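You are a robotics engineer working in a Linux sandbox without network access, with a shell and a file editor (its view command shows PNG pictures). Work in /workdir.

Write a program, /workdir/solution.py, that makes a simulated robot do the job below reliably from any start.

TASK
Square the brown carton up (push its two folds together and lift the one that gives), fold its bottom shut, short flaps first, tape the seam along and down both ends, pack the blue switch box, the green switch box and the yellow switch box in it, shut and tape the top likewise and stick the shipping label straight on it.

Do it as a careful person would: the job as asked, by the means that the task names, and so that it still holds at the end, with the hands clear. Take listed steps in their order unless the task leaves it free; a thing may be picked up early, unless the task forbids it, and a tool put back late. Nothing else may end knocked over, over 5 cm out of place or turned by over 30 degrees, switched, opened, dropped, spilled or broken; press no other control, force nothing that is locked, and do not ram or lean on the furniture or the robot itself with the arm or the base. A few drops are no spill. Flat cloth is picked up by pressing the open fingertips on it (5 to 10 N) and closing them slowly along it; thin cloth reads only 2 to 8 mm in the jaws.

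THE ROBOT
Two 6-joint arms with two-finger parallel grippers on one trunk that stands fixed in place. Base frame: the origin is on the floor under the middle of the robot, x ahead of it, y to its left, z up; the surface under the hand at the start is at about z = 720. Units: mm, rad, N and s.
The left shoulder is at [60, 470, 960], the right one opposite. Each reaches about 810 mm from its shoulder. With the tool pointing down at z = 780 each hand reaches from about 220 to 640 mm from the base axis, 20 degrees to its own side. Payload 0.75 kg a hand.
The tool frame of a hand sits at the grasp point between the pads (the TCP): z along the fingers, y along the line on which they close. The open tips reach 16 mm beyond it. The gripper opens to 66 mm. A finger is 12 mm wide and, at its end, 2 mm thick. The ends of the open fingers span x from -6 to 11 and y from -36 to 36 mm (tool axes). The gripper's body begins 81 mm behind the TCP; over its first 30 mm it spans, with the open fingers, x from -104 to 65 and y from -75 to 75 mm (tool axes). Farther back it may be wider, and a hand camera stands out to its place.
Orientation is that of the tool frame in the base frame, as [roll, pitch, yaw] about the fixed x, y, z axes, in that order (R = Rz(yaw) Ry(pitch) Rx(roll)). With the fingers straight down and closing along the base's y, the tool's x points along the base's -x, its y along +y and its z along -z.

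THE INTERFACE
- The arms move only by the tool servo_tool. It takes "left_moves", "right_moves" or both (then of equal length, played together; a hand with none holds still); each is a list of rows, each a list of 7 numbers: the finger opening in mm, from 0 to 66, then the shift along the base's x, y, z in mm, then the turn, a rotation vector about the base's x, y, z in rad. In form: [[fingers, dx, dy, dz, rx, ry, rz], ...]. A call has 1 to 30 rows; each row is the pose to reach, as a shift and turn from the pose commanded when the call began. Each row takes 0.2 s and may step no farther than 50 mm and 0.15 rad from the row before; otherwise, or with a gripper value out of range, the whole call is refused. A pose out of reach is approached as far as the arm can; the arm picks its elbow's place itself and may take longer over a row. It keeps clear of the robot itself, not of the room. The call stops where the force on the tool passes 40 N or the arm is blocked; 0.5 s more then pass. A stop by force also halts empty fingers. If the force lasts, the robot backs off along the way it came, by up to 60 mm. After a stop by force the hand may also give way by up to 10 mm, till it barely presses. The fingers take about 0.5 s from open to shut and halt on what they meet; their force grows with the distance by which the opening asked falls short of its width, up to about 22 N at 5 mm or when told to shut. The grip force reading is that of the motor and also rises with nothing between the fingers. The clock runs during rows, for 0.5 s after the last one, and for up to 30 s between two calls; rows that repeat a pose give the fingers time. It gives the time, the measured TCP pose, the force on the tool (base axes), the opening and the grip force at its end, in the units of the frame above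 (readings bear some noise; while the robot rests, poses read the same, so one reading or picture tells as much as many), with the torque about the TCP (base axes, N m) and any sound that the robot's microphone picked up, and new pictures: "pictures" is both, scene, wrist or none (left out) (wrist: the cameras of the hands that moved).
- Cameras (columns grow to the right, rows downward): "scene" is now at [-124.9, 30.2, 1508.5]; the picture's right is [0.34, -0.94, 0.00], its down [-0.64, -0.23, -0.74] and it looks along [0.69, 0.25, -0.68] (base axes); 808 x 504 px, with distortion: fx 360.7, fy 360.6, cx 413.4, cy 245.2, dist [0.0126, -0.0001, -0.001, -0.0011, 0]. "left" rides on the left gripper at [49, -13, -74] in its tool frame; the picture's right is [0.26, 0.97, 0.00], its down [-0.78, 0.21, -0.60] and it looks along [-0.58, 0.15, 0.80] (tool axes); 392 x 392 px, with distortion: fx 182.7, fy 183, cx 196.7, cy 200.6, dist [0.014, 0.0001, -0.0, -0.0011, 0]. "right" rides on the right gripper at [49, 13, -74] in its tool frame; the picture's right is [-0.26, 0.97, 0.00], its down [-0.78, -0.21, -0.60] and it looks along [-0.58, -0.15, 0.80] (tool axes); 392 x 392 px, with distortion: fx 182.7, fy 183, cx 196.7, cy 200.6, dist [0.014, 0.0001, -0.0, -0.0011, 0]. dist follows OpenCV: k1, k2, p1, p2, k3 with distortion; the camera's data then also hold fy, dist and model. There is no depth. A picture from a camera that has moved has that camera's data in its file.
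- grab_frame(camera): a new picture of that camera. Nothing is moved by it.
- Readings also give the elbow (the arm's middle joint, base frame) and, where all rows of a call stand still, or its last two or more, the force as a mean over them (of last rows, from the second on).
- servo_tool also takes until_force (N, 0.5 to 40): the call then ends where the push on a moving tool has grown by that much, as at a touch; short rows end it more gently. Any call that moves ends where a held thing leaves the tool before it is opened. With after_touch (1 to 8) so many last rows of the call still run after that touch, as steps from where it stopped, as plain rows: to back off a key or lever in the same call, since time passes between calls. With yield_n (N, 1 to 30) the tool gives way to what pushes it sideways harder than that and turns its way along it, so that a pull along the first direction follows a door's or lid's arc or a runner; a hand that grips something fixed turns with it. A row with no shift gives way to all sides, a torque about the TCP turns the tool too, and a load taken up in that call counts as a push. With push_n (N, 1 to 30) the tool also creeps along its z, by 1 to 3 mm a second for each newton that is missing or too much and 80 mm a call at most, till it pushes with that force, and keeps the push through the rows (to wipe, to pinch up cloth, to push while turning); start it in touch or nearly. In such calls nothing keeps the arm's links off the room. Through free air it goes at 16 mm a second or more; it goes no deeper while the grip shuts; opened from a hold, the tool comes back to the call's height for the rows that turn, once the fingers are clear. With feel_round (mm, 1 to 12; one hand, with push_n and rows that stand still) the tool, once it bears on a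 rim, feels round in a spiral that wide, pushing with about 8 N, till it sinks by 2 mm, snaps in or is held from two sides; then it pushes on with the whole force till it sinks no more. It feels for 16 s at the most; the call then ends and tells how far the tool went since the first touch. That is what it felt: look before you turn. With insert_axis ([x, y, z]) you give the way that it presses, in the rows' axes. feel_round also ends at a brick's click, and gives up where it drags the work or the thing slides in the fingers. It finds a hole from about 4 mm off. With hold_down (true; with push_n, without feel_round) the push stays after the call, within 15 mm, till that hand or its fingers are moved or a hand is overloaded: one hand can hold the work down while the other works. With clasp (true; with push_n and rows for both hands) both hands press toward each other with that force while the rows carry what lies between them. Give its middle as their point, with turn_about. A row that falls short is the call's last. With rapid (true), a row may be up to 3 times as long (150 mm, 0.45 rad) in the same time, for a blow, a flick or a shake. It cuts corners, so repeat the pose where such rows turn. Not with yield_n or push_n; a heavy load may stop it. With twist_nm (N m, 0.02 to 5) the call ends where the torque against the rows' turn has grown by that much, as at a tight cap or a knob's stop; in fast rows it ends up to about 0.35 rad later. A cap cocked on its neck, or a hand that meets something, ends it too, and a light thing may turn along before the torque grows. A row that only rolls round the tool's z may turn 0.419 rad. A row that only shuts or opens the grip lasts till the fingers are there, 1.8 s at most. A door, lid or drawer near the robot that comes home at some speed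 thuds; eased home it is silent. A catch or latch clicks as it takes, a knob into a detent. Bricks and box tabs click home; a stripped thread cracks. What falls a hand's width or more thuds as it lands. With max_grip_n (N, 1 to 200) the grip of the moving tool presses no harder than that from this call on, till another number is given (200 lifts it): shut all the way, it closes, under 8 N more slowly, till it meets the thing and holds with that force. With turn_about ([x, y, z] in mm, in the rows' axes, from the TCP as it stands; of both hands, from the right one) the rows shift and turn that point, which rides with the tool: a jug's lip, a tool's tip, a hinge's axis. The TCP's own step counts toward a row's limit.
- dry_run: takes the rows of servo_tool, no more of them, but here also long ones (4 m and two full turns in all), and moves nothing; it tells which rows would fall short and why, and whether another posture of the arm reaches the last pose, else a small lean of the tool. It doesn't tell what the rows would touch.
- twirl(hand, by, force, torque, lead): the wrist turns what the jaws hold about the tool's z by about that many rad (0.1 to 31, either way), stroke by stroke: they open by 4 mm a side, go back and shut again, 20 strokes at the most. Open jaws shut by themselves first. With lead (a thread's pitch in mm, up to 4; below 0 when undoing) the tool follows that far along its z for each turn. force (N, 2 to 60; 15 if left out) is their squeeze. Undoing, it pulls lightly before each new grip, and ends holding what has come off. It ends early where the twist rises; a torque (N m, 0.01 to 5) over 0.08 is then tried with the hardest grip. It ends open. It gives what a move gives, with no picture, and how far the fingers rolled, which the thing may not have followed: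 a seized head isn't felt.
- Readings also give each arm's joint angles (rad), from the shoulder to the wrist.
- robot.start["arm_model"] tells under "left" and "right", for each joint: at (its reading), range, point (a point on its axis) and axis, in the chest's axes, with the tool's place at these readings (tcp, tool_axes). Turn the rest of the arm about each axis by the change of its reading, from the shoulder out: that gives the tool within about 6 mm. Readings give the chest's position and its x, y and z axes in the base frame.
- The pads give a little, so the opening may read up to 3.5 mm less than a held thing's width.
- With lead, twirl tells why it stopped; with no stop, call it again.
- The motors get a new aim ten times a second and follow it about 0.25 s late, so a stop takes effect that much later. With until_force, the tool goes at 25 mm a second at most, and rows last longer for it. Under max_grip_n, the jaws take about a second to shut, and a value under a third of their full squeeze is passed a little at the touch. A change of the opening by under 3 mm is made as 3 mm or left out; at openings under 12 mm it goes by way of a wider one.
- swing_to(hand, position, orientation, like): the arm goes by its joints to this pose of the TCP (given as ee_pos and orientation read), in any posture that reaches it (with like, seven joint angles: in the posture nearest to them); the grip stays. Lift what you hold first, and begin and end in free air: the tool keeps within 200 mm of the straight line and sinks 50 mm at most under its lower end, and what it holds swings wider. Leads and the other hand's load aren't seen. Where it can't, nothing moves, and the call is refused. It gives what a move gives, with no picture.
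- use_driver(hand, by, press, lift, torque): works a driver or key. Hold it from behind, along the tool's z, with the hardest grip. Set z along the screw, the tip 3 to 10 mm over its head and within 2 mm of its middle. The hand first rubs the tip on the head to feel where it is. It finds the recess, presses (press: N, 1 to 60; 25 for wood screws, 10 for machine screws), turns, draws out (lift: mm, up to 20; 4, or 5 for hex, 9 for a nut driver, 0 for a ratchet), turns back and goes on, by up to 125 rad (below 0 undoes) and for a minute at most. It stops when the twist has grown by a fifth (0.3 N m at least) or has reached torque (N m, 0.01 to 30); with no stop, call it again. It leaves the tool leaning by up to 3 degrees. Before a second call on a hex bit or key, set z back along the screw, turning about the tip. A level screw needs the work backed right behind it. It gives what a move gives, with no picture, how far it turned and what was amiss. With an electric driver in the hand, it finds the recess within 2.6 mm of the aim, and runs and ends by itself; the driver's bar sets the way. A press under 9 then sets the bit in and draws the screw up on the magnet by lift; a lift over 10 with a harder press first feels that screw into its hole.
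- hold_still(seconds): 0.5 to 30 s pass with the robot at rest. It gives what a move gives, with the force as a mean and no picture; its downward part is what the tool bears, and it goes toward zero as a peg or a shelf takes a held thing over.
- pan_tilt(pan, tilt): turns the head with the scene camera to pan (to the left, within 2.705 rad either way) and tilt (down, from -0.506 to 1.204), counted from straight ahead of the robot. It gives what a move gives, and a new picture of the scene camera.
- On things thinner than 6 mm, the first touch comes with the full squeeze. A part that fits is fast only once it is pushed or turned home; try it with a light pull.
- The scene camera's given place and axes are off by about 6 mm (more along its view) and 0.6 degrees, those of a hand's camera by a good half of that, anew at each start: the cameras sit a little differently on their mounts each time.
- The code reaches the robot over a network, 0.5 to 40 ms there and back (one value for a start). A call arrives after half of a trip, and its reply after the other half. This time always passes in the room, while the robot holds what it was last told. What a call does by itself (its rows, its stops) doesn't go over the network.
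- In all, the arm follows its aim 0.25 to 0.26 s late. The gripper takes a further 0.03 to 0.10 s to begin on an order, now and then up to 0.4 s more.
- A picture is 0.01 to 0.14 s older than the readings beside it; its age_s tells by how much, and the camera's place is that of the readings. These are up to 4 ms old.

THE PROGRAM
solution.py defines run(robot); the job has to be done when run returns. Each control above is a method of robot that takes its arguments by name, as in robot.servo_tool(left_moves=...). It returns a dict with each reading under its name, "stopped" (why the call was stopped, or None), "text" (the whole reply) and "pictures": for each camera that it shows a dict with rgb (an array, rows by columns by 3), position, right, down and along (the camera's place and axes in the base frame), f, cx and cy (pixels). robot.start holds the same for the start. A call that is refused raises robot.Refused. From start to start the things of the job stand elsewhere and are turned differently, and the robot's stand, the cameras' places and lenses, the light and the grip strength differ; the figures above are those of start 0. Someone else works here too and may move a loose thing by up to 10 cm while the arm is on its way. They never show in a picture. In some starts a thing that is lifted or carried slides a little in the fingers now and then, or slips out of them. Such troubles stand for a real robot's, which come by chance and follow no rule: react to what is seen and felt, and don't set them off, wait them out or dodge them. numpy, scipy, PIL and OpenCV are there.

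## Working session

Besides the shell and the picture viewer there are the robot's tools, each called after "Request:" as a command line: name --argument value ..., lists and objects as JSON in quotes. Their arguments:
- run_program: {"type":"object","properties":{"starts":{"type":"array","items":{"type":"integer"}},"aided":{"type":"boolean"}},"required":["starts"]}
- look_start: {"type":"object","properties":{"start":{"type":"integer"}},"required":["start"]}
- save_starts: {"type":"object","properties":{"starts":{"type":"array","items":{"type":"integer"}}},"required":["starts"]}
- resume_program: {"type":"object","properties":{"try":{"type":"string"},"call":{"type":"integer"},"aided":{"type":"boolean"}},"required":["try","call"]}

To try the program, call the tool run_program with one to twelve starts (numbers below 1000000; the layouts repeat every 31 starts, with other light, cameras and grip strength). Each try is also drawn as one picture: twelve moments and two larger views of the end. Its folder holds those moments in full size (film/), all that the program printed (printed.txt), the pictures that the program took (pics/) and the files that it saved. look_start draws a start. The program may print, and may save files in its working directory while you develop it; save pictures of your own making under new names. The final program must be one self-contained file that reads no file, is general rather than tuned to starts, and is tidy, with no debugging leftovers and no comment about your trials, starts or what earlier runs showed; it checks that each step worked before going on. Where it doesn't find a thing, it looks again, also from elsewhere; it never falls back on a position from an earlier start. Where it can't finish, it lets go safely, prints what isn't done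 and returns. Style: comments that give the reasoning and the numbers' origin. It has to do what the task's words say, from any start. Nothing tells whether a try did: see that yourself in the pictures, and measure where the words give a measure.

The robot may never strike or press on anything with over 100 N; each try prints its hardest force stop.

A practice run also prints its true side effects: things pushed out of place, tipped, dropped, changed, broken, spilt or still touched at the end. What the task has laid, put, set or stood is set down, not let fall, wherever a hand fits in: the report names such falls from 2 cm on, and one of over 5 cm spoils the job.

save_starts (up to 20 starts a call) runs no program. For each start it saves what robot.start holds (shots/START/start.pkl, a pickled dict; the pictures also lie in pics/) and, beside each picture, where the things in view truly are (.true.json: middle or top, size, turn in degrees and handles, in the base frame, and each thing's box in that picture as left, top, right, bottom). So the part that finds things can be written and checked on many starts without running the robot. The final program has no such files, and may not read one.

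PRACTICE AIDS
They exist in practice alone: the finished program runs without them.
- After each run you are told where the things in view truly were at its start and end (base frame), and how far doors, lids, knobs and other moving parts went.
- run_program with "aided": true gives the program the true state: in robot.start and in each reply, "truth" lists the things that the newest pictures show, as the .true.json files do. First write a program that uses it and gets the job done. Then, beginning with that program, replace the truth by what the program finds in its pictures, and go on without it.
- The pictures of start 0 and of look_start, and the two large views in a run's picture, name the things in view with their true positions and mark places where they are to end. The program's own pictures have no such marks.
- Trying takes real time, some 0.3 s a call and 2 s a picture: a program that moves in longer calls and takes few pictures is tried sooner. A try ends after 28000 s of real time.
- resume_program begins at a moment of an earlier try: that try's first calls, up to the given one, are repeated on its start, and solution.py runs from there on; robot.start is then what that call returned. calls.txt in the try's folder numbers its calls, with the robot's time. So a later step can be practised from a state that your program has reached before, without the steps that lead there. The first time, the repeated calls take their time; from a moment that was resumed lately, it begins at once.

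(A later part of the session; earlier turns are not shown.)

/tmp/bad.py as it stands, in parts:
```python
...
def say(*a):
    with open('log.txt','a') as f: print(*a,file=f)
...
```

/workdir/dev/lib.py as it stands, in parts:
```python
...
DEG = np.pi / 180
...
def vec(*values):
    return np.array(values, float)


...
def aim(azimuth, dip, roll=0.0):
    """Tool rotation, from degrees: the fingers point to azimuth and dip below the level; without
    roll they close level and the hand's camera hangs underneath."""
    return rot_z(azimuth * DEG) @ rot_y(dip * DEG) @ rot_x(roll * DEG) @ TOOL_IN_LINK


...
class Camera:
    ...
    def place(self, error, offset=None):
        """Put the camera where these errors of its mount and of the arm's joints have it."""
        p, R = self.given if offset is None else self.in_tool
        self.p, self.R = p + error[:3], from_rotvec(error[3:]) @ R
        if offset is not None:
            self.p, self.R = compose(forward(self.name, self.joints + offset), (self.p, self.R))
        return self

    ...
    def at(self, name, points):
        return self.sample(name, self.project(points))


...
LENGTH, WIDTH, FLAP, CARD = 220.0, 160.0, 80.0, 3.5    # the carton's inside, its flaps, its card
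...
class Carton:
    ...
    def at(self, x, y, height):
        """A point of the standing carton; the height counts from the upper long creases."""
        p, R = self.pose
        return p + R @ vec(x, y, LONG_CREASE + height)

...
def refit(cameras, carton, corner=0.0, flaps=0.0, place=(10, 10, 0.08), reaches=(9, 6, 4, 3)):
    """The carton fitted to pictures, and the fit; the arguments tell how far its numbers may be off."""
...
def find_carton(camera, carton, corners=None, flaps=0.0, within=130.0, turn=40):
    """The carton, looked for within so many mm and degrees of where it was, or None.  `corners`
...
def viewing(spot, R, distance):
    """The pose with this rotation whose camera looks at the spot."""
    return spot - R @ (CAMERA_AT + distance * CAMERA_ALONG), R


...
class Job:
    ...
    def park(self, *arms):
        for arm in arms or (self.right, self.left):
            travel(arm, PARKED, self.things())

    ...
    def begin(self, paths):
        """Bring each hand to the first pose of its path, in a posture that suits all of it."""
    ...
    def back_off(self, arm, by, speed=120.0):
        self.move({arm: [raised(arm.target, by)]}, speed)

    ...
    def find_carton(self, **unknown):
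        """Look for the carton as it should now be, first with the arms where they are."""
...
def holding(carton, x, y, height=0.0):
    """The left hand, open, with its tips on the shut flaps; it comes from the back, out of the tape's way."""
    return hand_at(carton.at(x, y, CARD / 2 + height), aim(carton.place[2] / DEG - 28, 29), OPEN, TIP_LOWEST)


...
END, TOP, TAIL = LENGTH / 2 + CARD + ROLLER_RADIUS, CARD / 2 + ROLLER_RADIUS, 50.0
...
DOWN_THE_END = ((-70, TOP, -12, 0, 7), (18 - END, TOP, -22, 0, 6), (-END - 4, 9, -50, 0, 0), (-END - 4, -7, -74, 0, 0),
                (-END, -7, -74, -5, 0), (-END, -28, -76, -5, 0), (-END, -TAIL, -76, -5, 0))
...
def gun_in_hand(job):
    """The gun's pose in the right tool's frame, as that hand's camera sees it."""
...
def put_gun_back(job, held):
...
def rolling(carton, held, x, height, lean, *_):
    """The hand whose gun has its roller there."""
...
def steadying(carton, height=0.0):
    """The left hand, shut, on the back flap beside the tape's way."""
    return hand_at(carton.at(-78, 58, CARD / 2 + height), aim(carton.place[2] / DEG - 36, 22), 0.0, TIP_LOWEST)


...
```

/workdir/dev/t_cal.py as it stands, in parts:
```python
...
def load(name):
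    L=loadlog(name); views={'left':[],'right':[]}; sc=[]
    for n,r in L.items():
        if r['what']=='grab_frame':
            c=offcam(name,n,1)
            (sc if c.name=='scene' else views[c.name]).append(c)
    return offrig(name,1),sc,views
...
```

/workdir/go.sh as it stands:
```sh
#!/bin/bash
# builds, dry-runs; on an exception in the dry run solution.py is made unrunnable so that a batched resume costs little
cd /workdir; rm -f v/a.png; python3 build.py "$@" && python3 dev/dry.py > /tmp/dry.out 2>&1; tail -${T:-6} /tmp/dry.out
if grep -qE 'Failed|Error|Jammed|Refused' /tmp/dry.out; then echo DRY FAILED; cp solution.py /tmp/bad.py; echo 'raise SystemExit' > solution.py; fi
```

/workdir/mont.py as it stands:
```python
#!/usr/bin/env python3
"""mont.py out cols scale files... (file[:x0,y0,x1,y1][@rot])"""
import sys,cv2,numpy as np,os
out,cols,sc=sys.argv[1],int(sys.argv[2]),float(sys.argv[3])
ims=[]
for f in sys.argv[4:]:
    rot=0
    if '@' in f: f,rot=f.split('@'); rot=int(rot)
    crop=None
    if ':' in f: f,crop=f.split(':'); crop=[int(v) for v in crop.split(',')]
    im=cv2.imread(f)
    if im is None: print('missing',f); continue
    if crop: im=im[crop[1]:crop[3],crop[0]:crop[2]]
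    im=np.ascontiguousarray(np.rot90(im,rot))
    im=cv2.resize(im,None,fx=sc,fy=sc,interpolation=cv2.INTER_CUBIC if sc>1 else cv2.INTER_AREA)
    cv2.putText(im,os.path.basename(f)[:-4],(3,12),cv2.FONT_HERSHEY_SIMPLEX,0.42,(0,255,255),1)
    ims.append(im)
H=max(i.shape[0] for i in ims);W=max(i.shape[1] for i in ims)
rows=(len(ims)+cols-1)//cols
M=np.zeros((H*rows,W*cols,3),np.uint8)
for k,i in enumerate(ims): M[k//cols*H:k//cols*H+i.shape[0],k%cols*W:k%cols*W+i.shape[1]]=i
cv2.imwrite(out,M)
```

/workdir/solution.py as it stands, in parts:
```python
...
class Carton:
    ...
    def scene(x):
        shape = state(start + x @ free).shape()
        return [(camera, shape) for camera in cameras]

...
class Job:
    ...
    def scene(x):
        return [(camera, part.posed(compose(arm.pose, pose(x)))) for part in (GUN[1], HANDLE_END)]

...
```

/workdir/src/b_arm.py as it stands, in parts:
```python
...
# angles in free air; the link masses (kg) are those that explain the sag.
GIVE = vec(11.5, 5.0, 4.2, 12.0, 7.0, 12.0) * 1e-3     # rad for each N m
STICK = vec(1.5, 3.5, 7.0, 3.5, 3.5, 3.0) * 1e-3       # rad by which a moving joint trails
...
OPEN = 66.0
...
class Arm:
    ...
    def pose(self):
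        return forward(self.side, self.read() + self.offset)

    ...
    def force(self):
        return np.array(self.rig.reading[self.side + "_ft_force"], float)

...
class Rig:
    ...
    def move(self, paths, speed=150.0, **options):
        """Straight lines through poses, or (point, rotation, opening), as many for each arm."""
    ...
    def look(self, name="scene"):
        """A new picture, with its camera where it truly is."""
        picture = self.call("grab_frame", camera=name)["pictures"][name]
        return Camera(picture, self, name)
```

View /workdir/v/b.png

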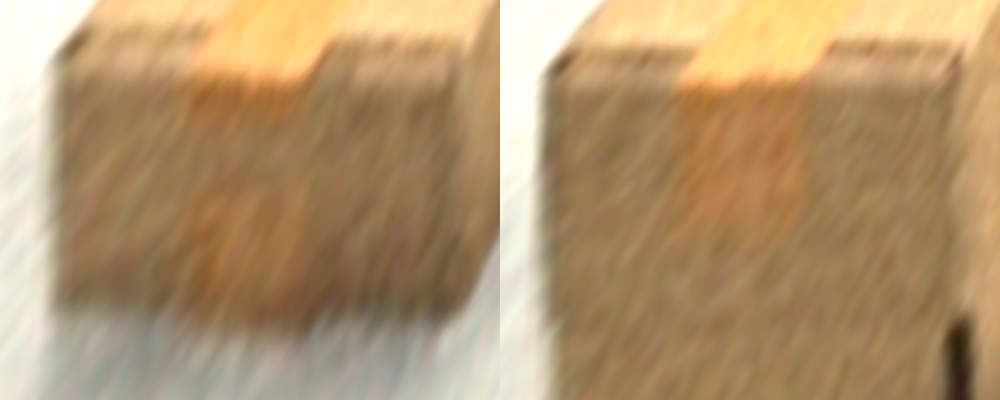

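```bash
cd /workdir; sed -i 's/GIVE = vec(11.5, 5.0, 4.2, 12.0, 7.0, 12.0)/GIVE = vec(11.5, 5.0, 4.2, 11.0, 6.0, 85.0)/' src/b_arm.py
cat > dev/t11.py <<'E'
SPY=()
def prof(camera,carton,keys):
    lines={'top':[(x,CARD/2) for x in range(-100,101,20)],'left':[(-113.5,h) for h in range(-6,-100,-8)],'right':[(113.5,h) for h in range(-6,-100,-8)]}
    for k in keys:
        pts=np.array([[carton.at(x,y,h) for y in (-10,0,10,-50,-42,42,50)] for x,h in lines[k]])
        hue=camera.at('hue',pts).sum(-1); d=np.median(hue[:,:3],1)-np.median(hue[:,3:],1)
        say('  ',k,np.round(d*100))
def main(rig,job):
    left,right=job.left,job.right
    carton, fit = refit([job.rig.look()], job.carton)
    held=gun_in_hand(job)
    F=8
    up=[(END,-38,54,3,0),(END,-38,54,F,0),(END,-25,54,F,-1.5),(END,-12,54,F,-1.5),(END,-2,54,F,-1.5),(END,TOP,42,2.5,0),(END-20,TOP,8,0,3),(END-30,TOP,-5,0,7),(0,TOP,-9,0,7)]
    down=list(DOWN_THE_END[:4])+[(-END,-7,-74,-F,0)]+[(-END,h,-76,-F,1.5) for h in (-16,-24,-32,-40,-48)]
    coming, leaving = ((END + 45, -10, 54), (END + 40, -38, 54), (END + 8, -38, 54)), ((-END - 25, -TAIL, -76), (-END - 50, 80, -50))
    job.begin({right: [rolling(carton, held, *stage) for stage in list(coming) + up + down + list(leaving)]})
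    held = gun_in_hand(job)
    job.move({right: [rolling(carton, held, *stage) for stage in coming]}, 80)
    def roll(stages):
        for stage in stages:
            job.move({right: [rolling(carton, held, *stage)]}, 50, push={right: carton.pose[1] @ vec(-stage[3], 0, -stage[4])})
            p,R=right.pose; say('      ',stage,(p+R@right.point-carton.at(0,0,0))@carton.pose[1],right.force@carton.pose[1])
    roll(up)
    job.move({left: [holding(carton, -68, 0, 15), steadying(carton, 25), steadying(carton, 6)]}, 100)
    job.move({left: [steadying(carton)]}, 30, push={left: -13 * Z}, rest=1)
    roll(down); rig.look(); rig.look('right'); rig.look('left')
    job.move({right: [rolling(carton, held, *stage) for stage in leaving]}, 100)
    job.back_off(left, 40)
    put_gun_back(job,held); job.park(); job.find_carton(within=40.0, turn=8); c=job.carton
    prof(rig.look(),c,('top','left'))
    job.begin({right:[(*viewing(c.at(113,0,-15),aim(c.place[2]/DEG+180,70),230),OPEN)]}); prof(rig.look('right'),c,('right',))
E
T=4 ./go.sh dev/t11.py 072_start1 422
```

```text
   top [-41. -20.   1.  -1.   0.  -2.  -1.  -0.  -1.  -1.  -1.]
   left [-28. -18.   4.  24.  33.  43.  47.  46.  44.  35.  33.  28.]
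   right [-23. -27. -27. -28. -30. -53.  63.  60.  60.  55.  52.  49.]
calls 468 sim 692 real 2 cpu 4
```

Request:
resume_program --try "072_start1" --call 422 --aided true

```text
start 1: the program ran to its end; ended at 773 s after 50 calls; force stops 0; side effects: none; picture: runs/075_start1/film.png
truly, at the start (base frame, mm): blue switch box middle [446.0, 123.0, 743.0], turned 10.0 degrees; brown carton inside top [331.0, -77.0, 803.0], turned -87.0 degrees; green switch box middle [434.0, 207.0, 743.0], turned 2.0 degrees; yellow switch box middle [428.0, 296.0, 743.0], turned 9.0 degrees; shipping label middle [609.0, 221.0, 795.0], turned -105.0 degrees; brown carton left wall middle [373.0, -44.0, 728.0], turned to 2.0 degrees (shut 90.0, open 0.0); brown carton left bottom flap middle [286.0, -49.0, 728.0], turned to 0.0 degrees (shut 90.0, open 0.0); brown carton front bottom flap middle [284.0, -80.0, 722.0], turned to 0.0 degrees (shut 90.0, open 0.0); brown carton left top flap middle [461.0, -39.0, 728.0], turned to 0.0 degrees (shut 90.0, open 0.0); brown carton front top flap middle [466.0, -69.0, 722.0], turned to 0.0 degrees (shut 90.0, open 0.0); brown carton back wall middle [385.0, -234.0, 731.0], turned to 178.0 degrees (shut 90.0, open 0.0); brown carton back bottom flap middle [293.0, -239.0, 731.0], turned to 0.0 degrees (shut 90.0, open 0.0); brown carton back top flap middle [476.0, -229.0, 731.0], turned to 0.0 degrees (shut 90.0, open 0.0); label feeder middle [634.0, 214.0, 757.0], turned -105.0 degrees
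truly, at the end (base frame, mm): brown carton middle [485.0, -168.0, 772.0], turned -67.0 degrees; shipping label middle [609.0, 221.0, 795.0], turned -105.0 degrees; red tape gun middle [443.0, -440.0, 749.0], turned -7.0 degrees; brown carton right wall middle [454.0, -302.0, 772.0], turned to 90.5 degrees (shut 90.0, open 0.0); brown carton right top flap middle [438.0, -264.0, 819.0], turned to 90.0 degrees (shut 90.0, open 0.0); brown carton front top flap middle [448.0, -184.0, 823.0], turned to 90.3 degrees (shut 90.0, open 0.0); brown carton back top flap middle [372.0, -214.0, 823.0], turned to 90.1 degrees (shut 90.0, open 0.0); brown carton back wall middle [334.0, -230.0, 772.0], turned to 89.5 degrees (shut 90.0, open 0.0); brown carton left top flap middle [381.0, -134.0, 819.0], turned to 90.0 degrees (shut 90.0, open 0.0); brown carton left wall middle [366.0, -96.0, 772.0], turned to 90.5 degrees (shut 90.0, open 0.0); leaflet middle [842.0, -221.0, 853.0], turned -96.0 degrees
truly, parts that move: brown carton left wall turns from 90 (shut) to 0 (open) degrees: 2 at the start, 2 to 90.6 on the way, 90.5 at the end; brown carton left bottom flap turns from 90 (shut) to 0 (open) degrees: 0 at the start, 0 to 89.7 on the way, 89.7 at the end; brown carton front bottom flap turns from 90 (shut) to 0 (open) degrees: 0 at the start, 0 to 90.1 on the way, 90 at the end; brown carton left top flap turns from 90 (shut) to 0 (open) degrees: 0 at the start, 0 to 99.9 on the way, 90 at the end; brown carton front top flap turns from 90 (shut) to 0 (open) degrees: 0 at the start, -5.5 to 90.3 on the way, 90.3 at the end; brown carton back wall turns from 90 (shut) to 0 (open) degrees: 178 at the start, 89.4 to 178 on the way, 89.5 at the end; brown carton back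 bottom flap turns from 90 (shut) to 0 (open) degrees: 0 at the start, 0 to 90 on the way, 90 at the end; brown carton back top flap turns from 90 (shut) to 0 (open) degrees: 0 at the start, -2.6 to 90.3 on the way, 90.1 at the end
```

```bash
cd /workdir; d=$(ls -d runs/075*); grep -vE '^#|T#|tight' $d/log.txt | cut -c1-150; python3 mont.py v/a.png 3 1 $(ls $d/c*_scene.png | sed -n 2p):280,100,672,400 $(ls $d/c*_right.png | sed -n 3p) $(ls $d/c*_left.png | tail -1)
```

```text
      gun [ 2.6 -1.9 -1.8  0.1] 0.49 0.8947368421052632 0.9915488128057224
      gun [ 1.8  0.3 -1.2  0.5] 0.54 0.8947368421052632 0.8766312843182126
   !430 heard: rip
       (125.5, -38, 54, 3, 0) [127.7  -0.4 -37.5] [ 3.1  0.1 -7.5]
       (125.5, -38, 54, 8, 0) [126.6  -0.5 -36.6] [ 7.9  0.9 -7.3]
       (125.5, -25, 54, 8, -1.5) [125.6   0.1 -25.1] [ 6.8  1.4 -8.4]
   !433 heard: rip
       (125.5, -12, 54, 8, -1.5) [125.8   0.5 -10.9] [ 6.8  1.9 -8.5]
       (125.5, -2, 54, 8, -1.5) [125.5  -0.1  -1.6] [ 8.2  1.1 -8.7]
   !435 heard: rip
       (125.5, 13.75, 42, 2.5, 0) [116.4   0.5  18.2] [ 1.6  3.  -6.9]
       (105.5, 13.75, 8, 0, 3) [110.4  -1.6  10.7] [ 1.7  3.1 -5.9]
       (95.5, 13.75, -5, 0, 7) [113.9  -5.5   6.2] [ 2.2  1.9 -4.6]
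   !438 heard: rip, rip
       (0, 13.75, -9, 0, 7) [ 7.3  0.2 11.1] [ 2.8 -1.9  4.7]
   !441 heard: rip, rip
       (-70, 13.75, -12, 0, 7) [-61.6  -0.2  10.1] [ 3.2 -1.9  3.7]
   !442 heard: rip
       (-107.5, 13.75, -22, 0, 6) [-103.7   -0.7    7.6] [ 2.8 -2.1  0.5]
   !443 heard: rip
       (-129.5, 9, -50, 0, 0) [-131.8    0.7    5.2] [ 2.9 -1.4 -3.3]
       (-129.5, -7, -74, 0, 0) [-130.6   -0.2  -12.6] [ 3.  -0.8 -2.6]
   !445 heard: rip
       (-125.5, -7, -74, -8, 0) [-125.1    1.2   -5.6] [-9.7  1.  -6.2]
   !446 heard: rip
       (-125.5, -16, -76, -8, 1.5) [-124.6   -0.3  -15.7] [-9.7  1.6 -6.6]
       (-125.5, -24, -76, -8, 1.5) [-124.8   -0.   -18.6] [-8.9  2.7 -5.4]
       (-125.5, -32, -76, -8, 1.5) [-124.4   -0.6  -26.1] [-9.6  1.4 -5.4]
       (-125.5, -40, -76, -8, 1.5) [-124.2   -0.6  -34.3] [-10.2   1.7  -5.7]
   !450 heard: rip
       (-125.5, -48, -76, -8, 1.5) [-124.5   -0.1  -43.4] [-9.4  0.6 -4.7]
   !454 heard: snap
      gun [ 4.5 -2.3 -0.5  2.6] 0.64 0.875 0.6274137050701883
     found standing [ 414.  -199.4  -66.5] corner 90 flaps [90. 90. 90. 90.] share 0.93
   top [31. 30. 28. 26. 27. 28. 29. 28. 26. 27. 29.]
   left [28. 23. 17. 17. 19. 18. 16. 15. 17. 14. 17. 24.]
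   right [71. 68. 68. 65. 48. 39. 52. 51. 51. 49. 48. 56.]
calls 472 sim 773 real 150 cpu 4
```

View /workdir/v/a.png

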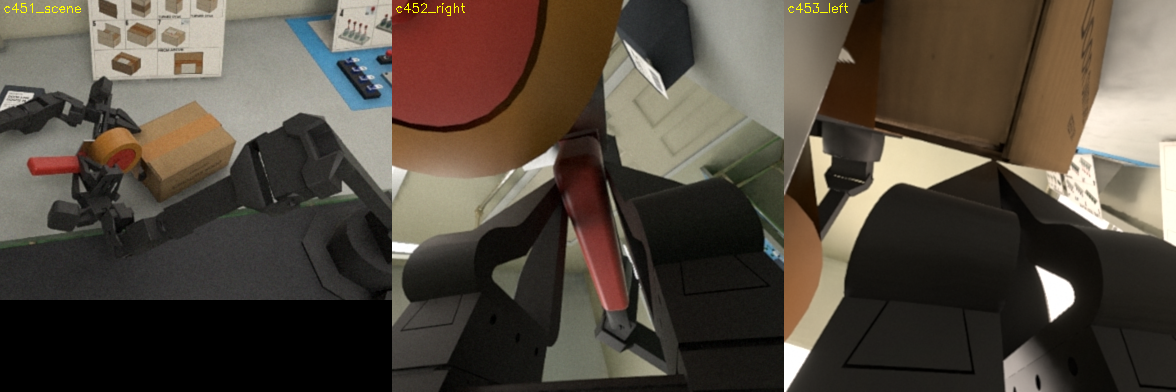

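```bash
cd /workdir; grep -il 'label' dev/*.py old/* 2>/dev/null | head -20; grep -l -i 'def .*label\|LABEL' runs/0[0-3]*/solution.py | head; grep -il "label" runs/*/printed.txt runs/*/log.txt | head; python3 - <<'E'
import json,glob,numpy as np
rows=[]
for s in range(31):
    f=glob.glob(f'/workdir/shots/{s}/pics/*scene.true.json')
    if not f: continue
    t=json.load(open(f[0])); t=t if isinstance(t,list) else t.get('things',t)
    for o in t:
        if o['name']=='shipping label': rows.append((s,*np.round(o['centre'][:2]),o['yaw']+90))
print(np.array(rows).astype(int).tolist())
E
```

```text
dev/harness.py
dev/lib.py
dev/s19.py
dev/s20.py
dev/t1.py
dev/t10.py
runs/009_start1/solution.py
runs/009_start10/solution.py
runs/009_start26/solution.py
runs/010_start1/solution.py
runs/011_start1/solution.py
runs/012_start1/solution.py
runs/013_start1/solution.py
runs/014_start1/solution.py
runs/015_start1/solution.py
runs/016_start1/solution.py
runs/044_start1/log.txt
runs/047_start1/log.txt
runs/048_start1/log.txt
runs/051_start1/log.txt
runs/052_start1/log.txt
runs/053_start1/log.txt
[[0, 583, 150, 0], [1, 609, 221, -15], [2, 581, 94, -31], [3, 533, 50, 0], [4, 626, 158, 21], [5, 502, 14, -29], [6, 549, 69, 16], [7, 563, 16, 12], [8, 533, 100, 0], [9, 533, 100, 0], [10, 610, 188, -22], [11, 582, 130, -18], [12, 553, 87, 2], [13, 583, 100, 0], [14, 534, 88, -2], [15, 533, 150, 0], [16, 622, 81, -29], [17, 533, 100, 0], [18, 631, 65, 12], [19, 522, 21, -2], [20, 665, 124, 5], [21, 582, 114, -28], [22, 562, 293, -15], [23, 508, 75, -8], [24, 533, 50, 0], [25, 654, 110, 11], [26, 636, 151, 29], [27, 583, 50, -6], [28, 508, 45, -11], [29, 562, 115, -28], [30, 604, 99, 13]]
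```

```bash
cd /workdir; cat dev/s19.py dev/s20.py | cut -c1-220; for r in 051 052; do grep -v 'T#' runs/${r}_start1/log.txt | cut -c1-150 | tail -30; done
```

```text
def main(rig):
    L,A=rig.arms
    spot=vec(590,228,790)
    for az,dip,roll,d in ((-15,55,0,230),(-70,62,0,200),(-15,85,0,150)):
        p,R=viewing(spot,aim(az,dip,roll),d)
        say(p)
        begin(rig,{L:[(p+Z*60,R)]}); rig.move({L:[(p,R)]}); rig.snap('left'); say(rig.truth.get('shipping label'),rig.truth.get('label feeder'))
        rig.move({L:[(p+Z*80,R)]})
def main(rig):
    L,A=rig.arms
    def lab(c='left'):
        rig.snap(c); t=rig.truth.get('shipping label'); say('     label',{k:v for k,v in t.items() if k in('centre','yaw','tilt','foot_top_z','n','size')})
    g=vec(405.9,-446,737); R=aim(-5,90)
    begin(rig,{A:[tcp(g+Z*300,R),tcp(g,R)]}); rig.move({A:[tcp(g+Z*40,R)]}); rig.move({A:[tcp(g+Z*1,R)]},40); A.load=None; rig.grip(A,50,rest=2); rig.move({A:[tcp(g+Z*200,R)]})
    d=level(-15*DEG); end=vec(613,222,795)-57*d
    H=lambda s,h,op,dip=26:tcp(end+s*d+h*Z,aim(-15,dip,90),op)
    t=level(-98*DEG); n=level(-8*DEG); mid=vec(397,-237,904)-40*n
    S=lambda u,h,op,dip=20:tcp(mid+u*t+h*Z,aim(-98,dip,90),op)
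    L.opening=24
    begin(rig,{L:[H(-30,90,24),H(-20,0,24),H(16,0,24),H(0,180,0),S(-41,60,0),S(-41,5,0)]})
    rig.move({L:[H(-20,4,24)]},80); rig.move({L:[H(16,0,24)]},30); lab()
    rig.grip(L,0,rest=2); lab(); rig.snap()
    rig.move({L:[H(16,15,0)]},20); lab()
    rig.move({L:[H(5,40,0)]},30); lab(); rig.snap()
    rig.move({L:[H(-20,180,0)]},80); lab(); rig.snap()
    rig.move({L:[S(-41,70,0)]},100); lab(); rig.snap()
    rig.move({L:[S(-41,30,0)]},30); lab(); rig.snap()
    rig.move({L:[S(-41,6,0)]},30); lab(); rig.snap()
    rig.grip(L,14,rest=2); lab()
    rig.move({L:[S(-80,10,14)]},30); lab(); rig.snap()
    rig.move({L:[S(-140,90,14)]},60); lab(); rig.snap()
#52 square_up.squeeze L 372 41 723 e 0 0 0 a0 F -2 10 -1 w66 | R 393 -347 748 e -3 -1 -1 a0 F 2 -8 -3 w66 |  
#54 square_up.squeeze L 372 40 723 e -0 -0 0 a0 F -2 15 -1 w66 | R 393 -346 749 e -3 -1 -1 a0 F 2 -12 -2 w66 |  
#56 square_up.squeeze L 372 40 724 e 0 -1 1 a0 F -3 18 0 w66 | R 393 -346 749 e -3 -1 -1 a0 F 1 -16 -1 w66 |  
#58 square_up.squeeze L 372 40 724 e -0 -1 1 a0 F -4 21 -1 w66 | R 393 -347 749 e -3 -1 -1 a0 F 0 -18 -1 w66 |  
#60 square_up.squeeze L 373 40 725 e 1 -1 2 a0 F -4 28 -1 w66 | R 393 -347 749 e -3 -1 -1 a0 F 1 -22 0 w66 |  
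#62 square_up.squeeze L 375 40 724 e 3 -1 1 a0 F 4 3 -5 w66 | R 398 -338 783 e 2 -4 0 a0 F 0 -8 -1 w66 |  
#64 square_up.squeeze L 376 28 724 e 3 3 -0 a0 F 4 3 -4 w66 | R 397 -322 829 e 3 -5 0 a0 F 0 -8 1 w66 |  
#66 square_up.squeeze L 382 16 724 e 8 6 -1 a1 F 2 4 -4 w66 | R 398 -292 864 e 6 -5 4 a1 F 1 -6 5 w66 |  
#68 square_up.squeeze L 386 10 725 e 11 10 -1 a1 F -1 11 1 w66 | R 396 -255 880 e 6 -3 6 a2 F -1 -6 14 w66 |  
#70 square_up.squeeze L 384 -2 783 e 8 6 0 a1 F 2 3 -3 w66 | R 397 -243 882 e 7 0 8 a1 F -1 -4 14 w66 |  
#72 square_up.squeeze L 373 -41 850 e -4 -1 -2 a0 F 1 -2 -4 w66 | R 391 -238 882 e 1 5 7 a2 F 4 0 6 w66 |  
#74 square_up.squeeze L 377 -77 891 e -2 2 -4 a1 F -4 7 -2 w66 | R 391 -245 880 e 1 -1 4 a1 F 4 -2 2 w66 |  
#76 square_up.squeeze L 395 -104 914 e 13 13 -6 a2 F -6 22 3 w66 | R 403 -267 875 e 13 -26 -2 a3 F 7 -15 -5 w66 |  
#79 square_up.squeeze L 383 -73 894 e 3 1 4 a1 F 4 -3 -0 w66 | R 395 -239 880 e 5 -2 3 a1 F 1 -2 2 w66 |  
#81 square_up.squeeze L 393 -13 824 e 16 10 1 a1 F -0 10 8 w66 | R 396 -234 882 e 6 -2 6 a3 F -0 -2 8 w66 |  
#83 square_up.squeeze L 385 4 757 e 10 7 0 a1 F 1 5 1 w66 | R 393 -220 883 e 4 4 8 a2 F 0 -2 12 w66 |  
#85 square_up.squeeze L 382 7 724 e 7 8 -2 a1 F -3 11 5 w66 | R 393 -220 884 e 4 4 8 a2 F 0 -2 13 w66 |  
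#87 square_up L 375 8 725 e 0 2 -1 a0 F -0 2 -2 w66 | R 396 -293 868 e 3 -2 2 a0 F 3 1 2 w66 |  
#89 square_up L 375 31 796 e 2 1 -0 a0 F 3 -4 -3 w66 | R 394 -311 926 e 0 -1 0 a0 F 1 -0 -2 w66 |  
     found lying [ 388.4 -138.4  -86.4] corner 69 flaps [0. 0. 0. 0.] share 1.00
True
#96 stand_up R 295 -144 903 e -1 0 -0 a0 F -1 -4 2 w66 |  
#98 stand_up R 297 -143 904 e 1 1 0 a0 F -1 -1 1 w0 |  
#100 stand_up R 465 -183 951 e -1 -1 -1 a0 F -5 -4 -2 w0 |  
#102 stand_up R 465 -182 950 e -1 -1 -2 a0 F -4 -3 -2 w30 |  
#104 stand_up.back_off R 465 -182 1021 e -1 0 -1 a0 F -3 -3 -1 w30 |  
     found inverted [ 335.8 -144.7  -86.9] corner 65 flaps [0. 0. 0. 0.] share 0.45
     found inverted [ 335.8 -144.7  -86.7] corner 65 flaps [0. 0. 0. 0.] share 0.45
True
calls 108 sim 152 real 163 cpu 7
#50 square_up.squeeze L 354 19 729 e -18 -23 6 a3 F -0 1 -1 w66 | R 388 -327 752 e -8 20 1 a2 F -0 -0 -1 w66 |  
#51 square_up.squeeze L 351 14 730 e -21 -28 7 a3 F -0 1 -0 w66 | R 386 -322 753 e -10 25 2 a3 F 1 -0 -2 w66 |  
#52 square_up.squeeze L 347 7 732 e -25 -35 9 a4 F -0 -1 -2 w66 | R 384 -316 753 e -12 30 2 a4 F 0 1 -1 w66 |  
#53 square_up.squeeze L 343 1 735 e -29 -41 12 a5 F -1 0 -2 w66 | R 381 -310 753 e -15 36 2 a4 F 2 1 -1 w66 |  
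#54 square_up.squeeze L 365 22 736 e -7 -20 13 a3 F 3 -4 -2 w66 | R 392 -320 791 e -3 14 1 a2 F 0 0 -2 w66 |  
#55 square_up.squeeze L 369 13 735 e -4 -14 12 a2 F 3 -4 -2 w66 | R 392 -307 835 e -2 10 -0 a1 F -0 -0 -3 w66 |  
#56 square_up.squeeze L 372 0 735 e -2 -12 10 a2 F 2 -3 -2 w66 | R 391 -280 866 e -1 7 -1 a1 F -0 -0 -2 w66 |  
#57 square_up.squeeze L 372 -6 733 e -3 -7 7 a1 F -0 -1 1 w66 | R 388 -247 879 e -2 5 -2 a1 F -2 -2 -0 w66 |  
#58 square_up.squeeze L 371 -13 789 e -4 -7 6 a1 F 3 -2 -3 w66 | R 389 -238 880 e -1 6 -2 a1 F -2 -2 0 w66 |  
#59 square_up.squeeze L 371 -43 855 e -6 -5 2 a1 F -0 0 -3 w66 | R 386 -237 883 e -3 7 1 a1 F 3 3 -0 w66 |  
#60 square_up.squeeze L 373 -81 895 e -7 -4 0 a1 F -3 4 -0 w66 | R 386 -236 886 e -3 7 3 a1 F 3 1 -1 w66 |  
#62 square_up.squeeze L 376 -26 823 e 0 -5 0 a1 F 0 -1 2 w66 | R 388 -230 881 e -1 2 -1 a1 F -3 -1 -0 w66 |  
#63 square_up.squeeze L 374 -4 760 e -1 -3 3 a1 F 1 0 0 w66 | R 387 -221 880 e -2 3 -2 a0 F -2 -2 -0 w66 |  
#64 square_up.squeeze L 374 -3 733 e -0 -4 6 a0 F -2 3 6 w66 | R 387 -221 881 e -1 3 -1 a0 F -2 -1 0 w66 |  
#65 square_up L 373 26 797 e -0 -1 1 a0 F 3 -2 -3 w66 | R 393 -307 941 e -0 -4 -1 a0 F 0 -0 -2 w66 |  
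     found lying [ 385.8 -164.7  -86.5] corner 2 flaps [0. 0. 0. 0.] share 0.92
True
   !69 right hand out of reach, approached as far as the arm can: row 17 (row 17: the arm would meet the robot's body; short by 16.0 mm and 0.07 rad)
", line 1248, in main
", line 1157, in stand_up
", line 1021, in begin
", line 901, in travel
", line 334, in resync
", line 1203, in call
", line 252, in call
Refused: it found no way there; nothing moved

calls 69 sim 132 real 76 cpu 5
```

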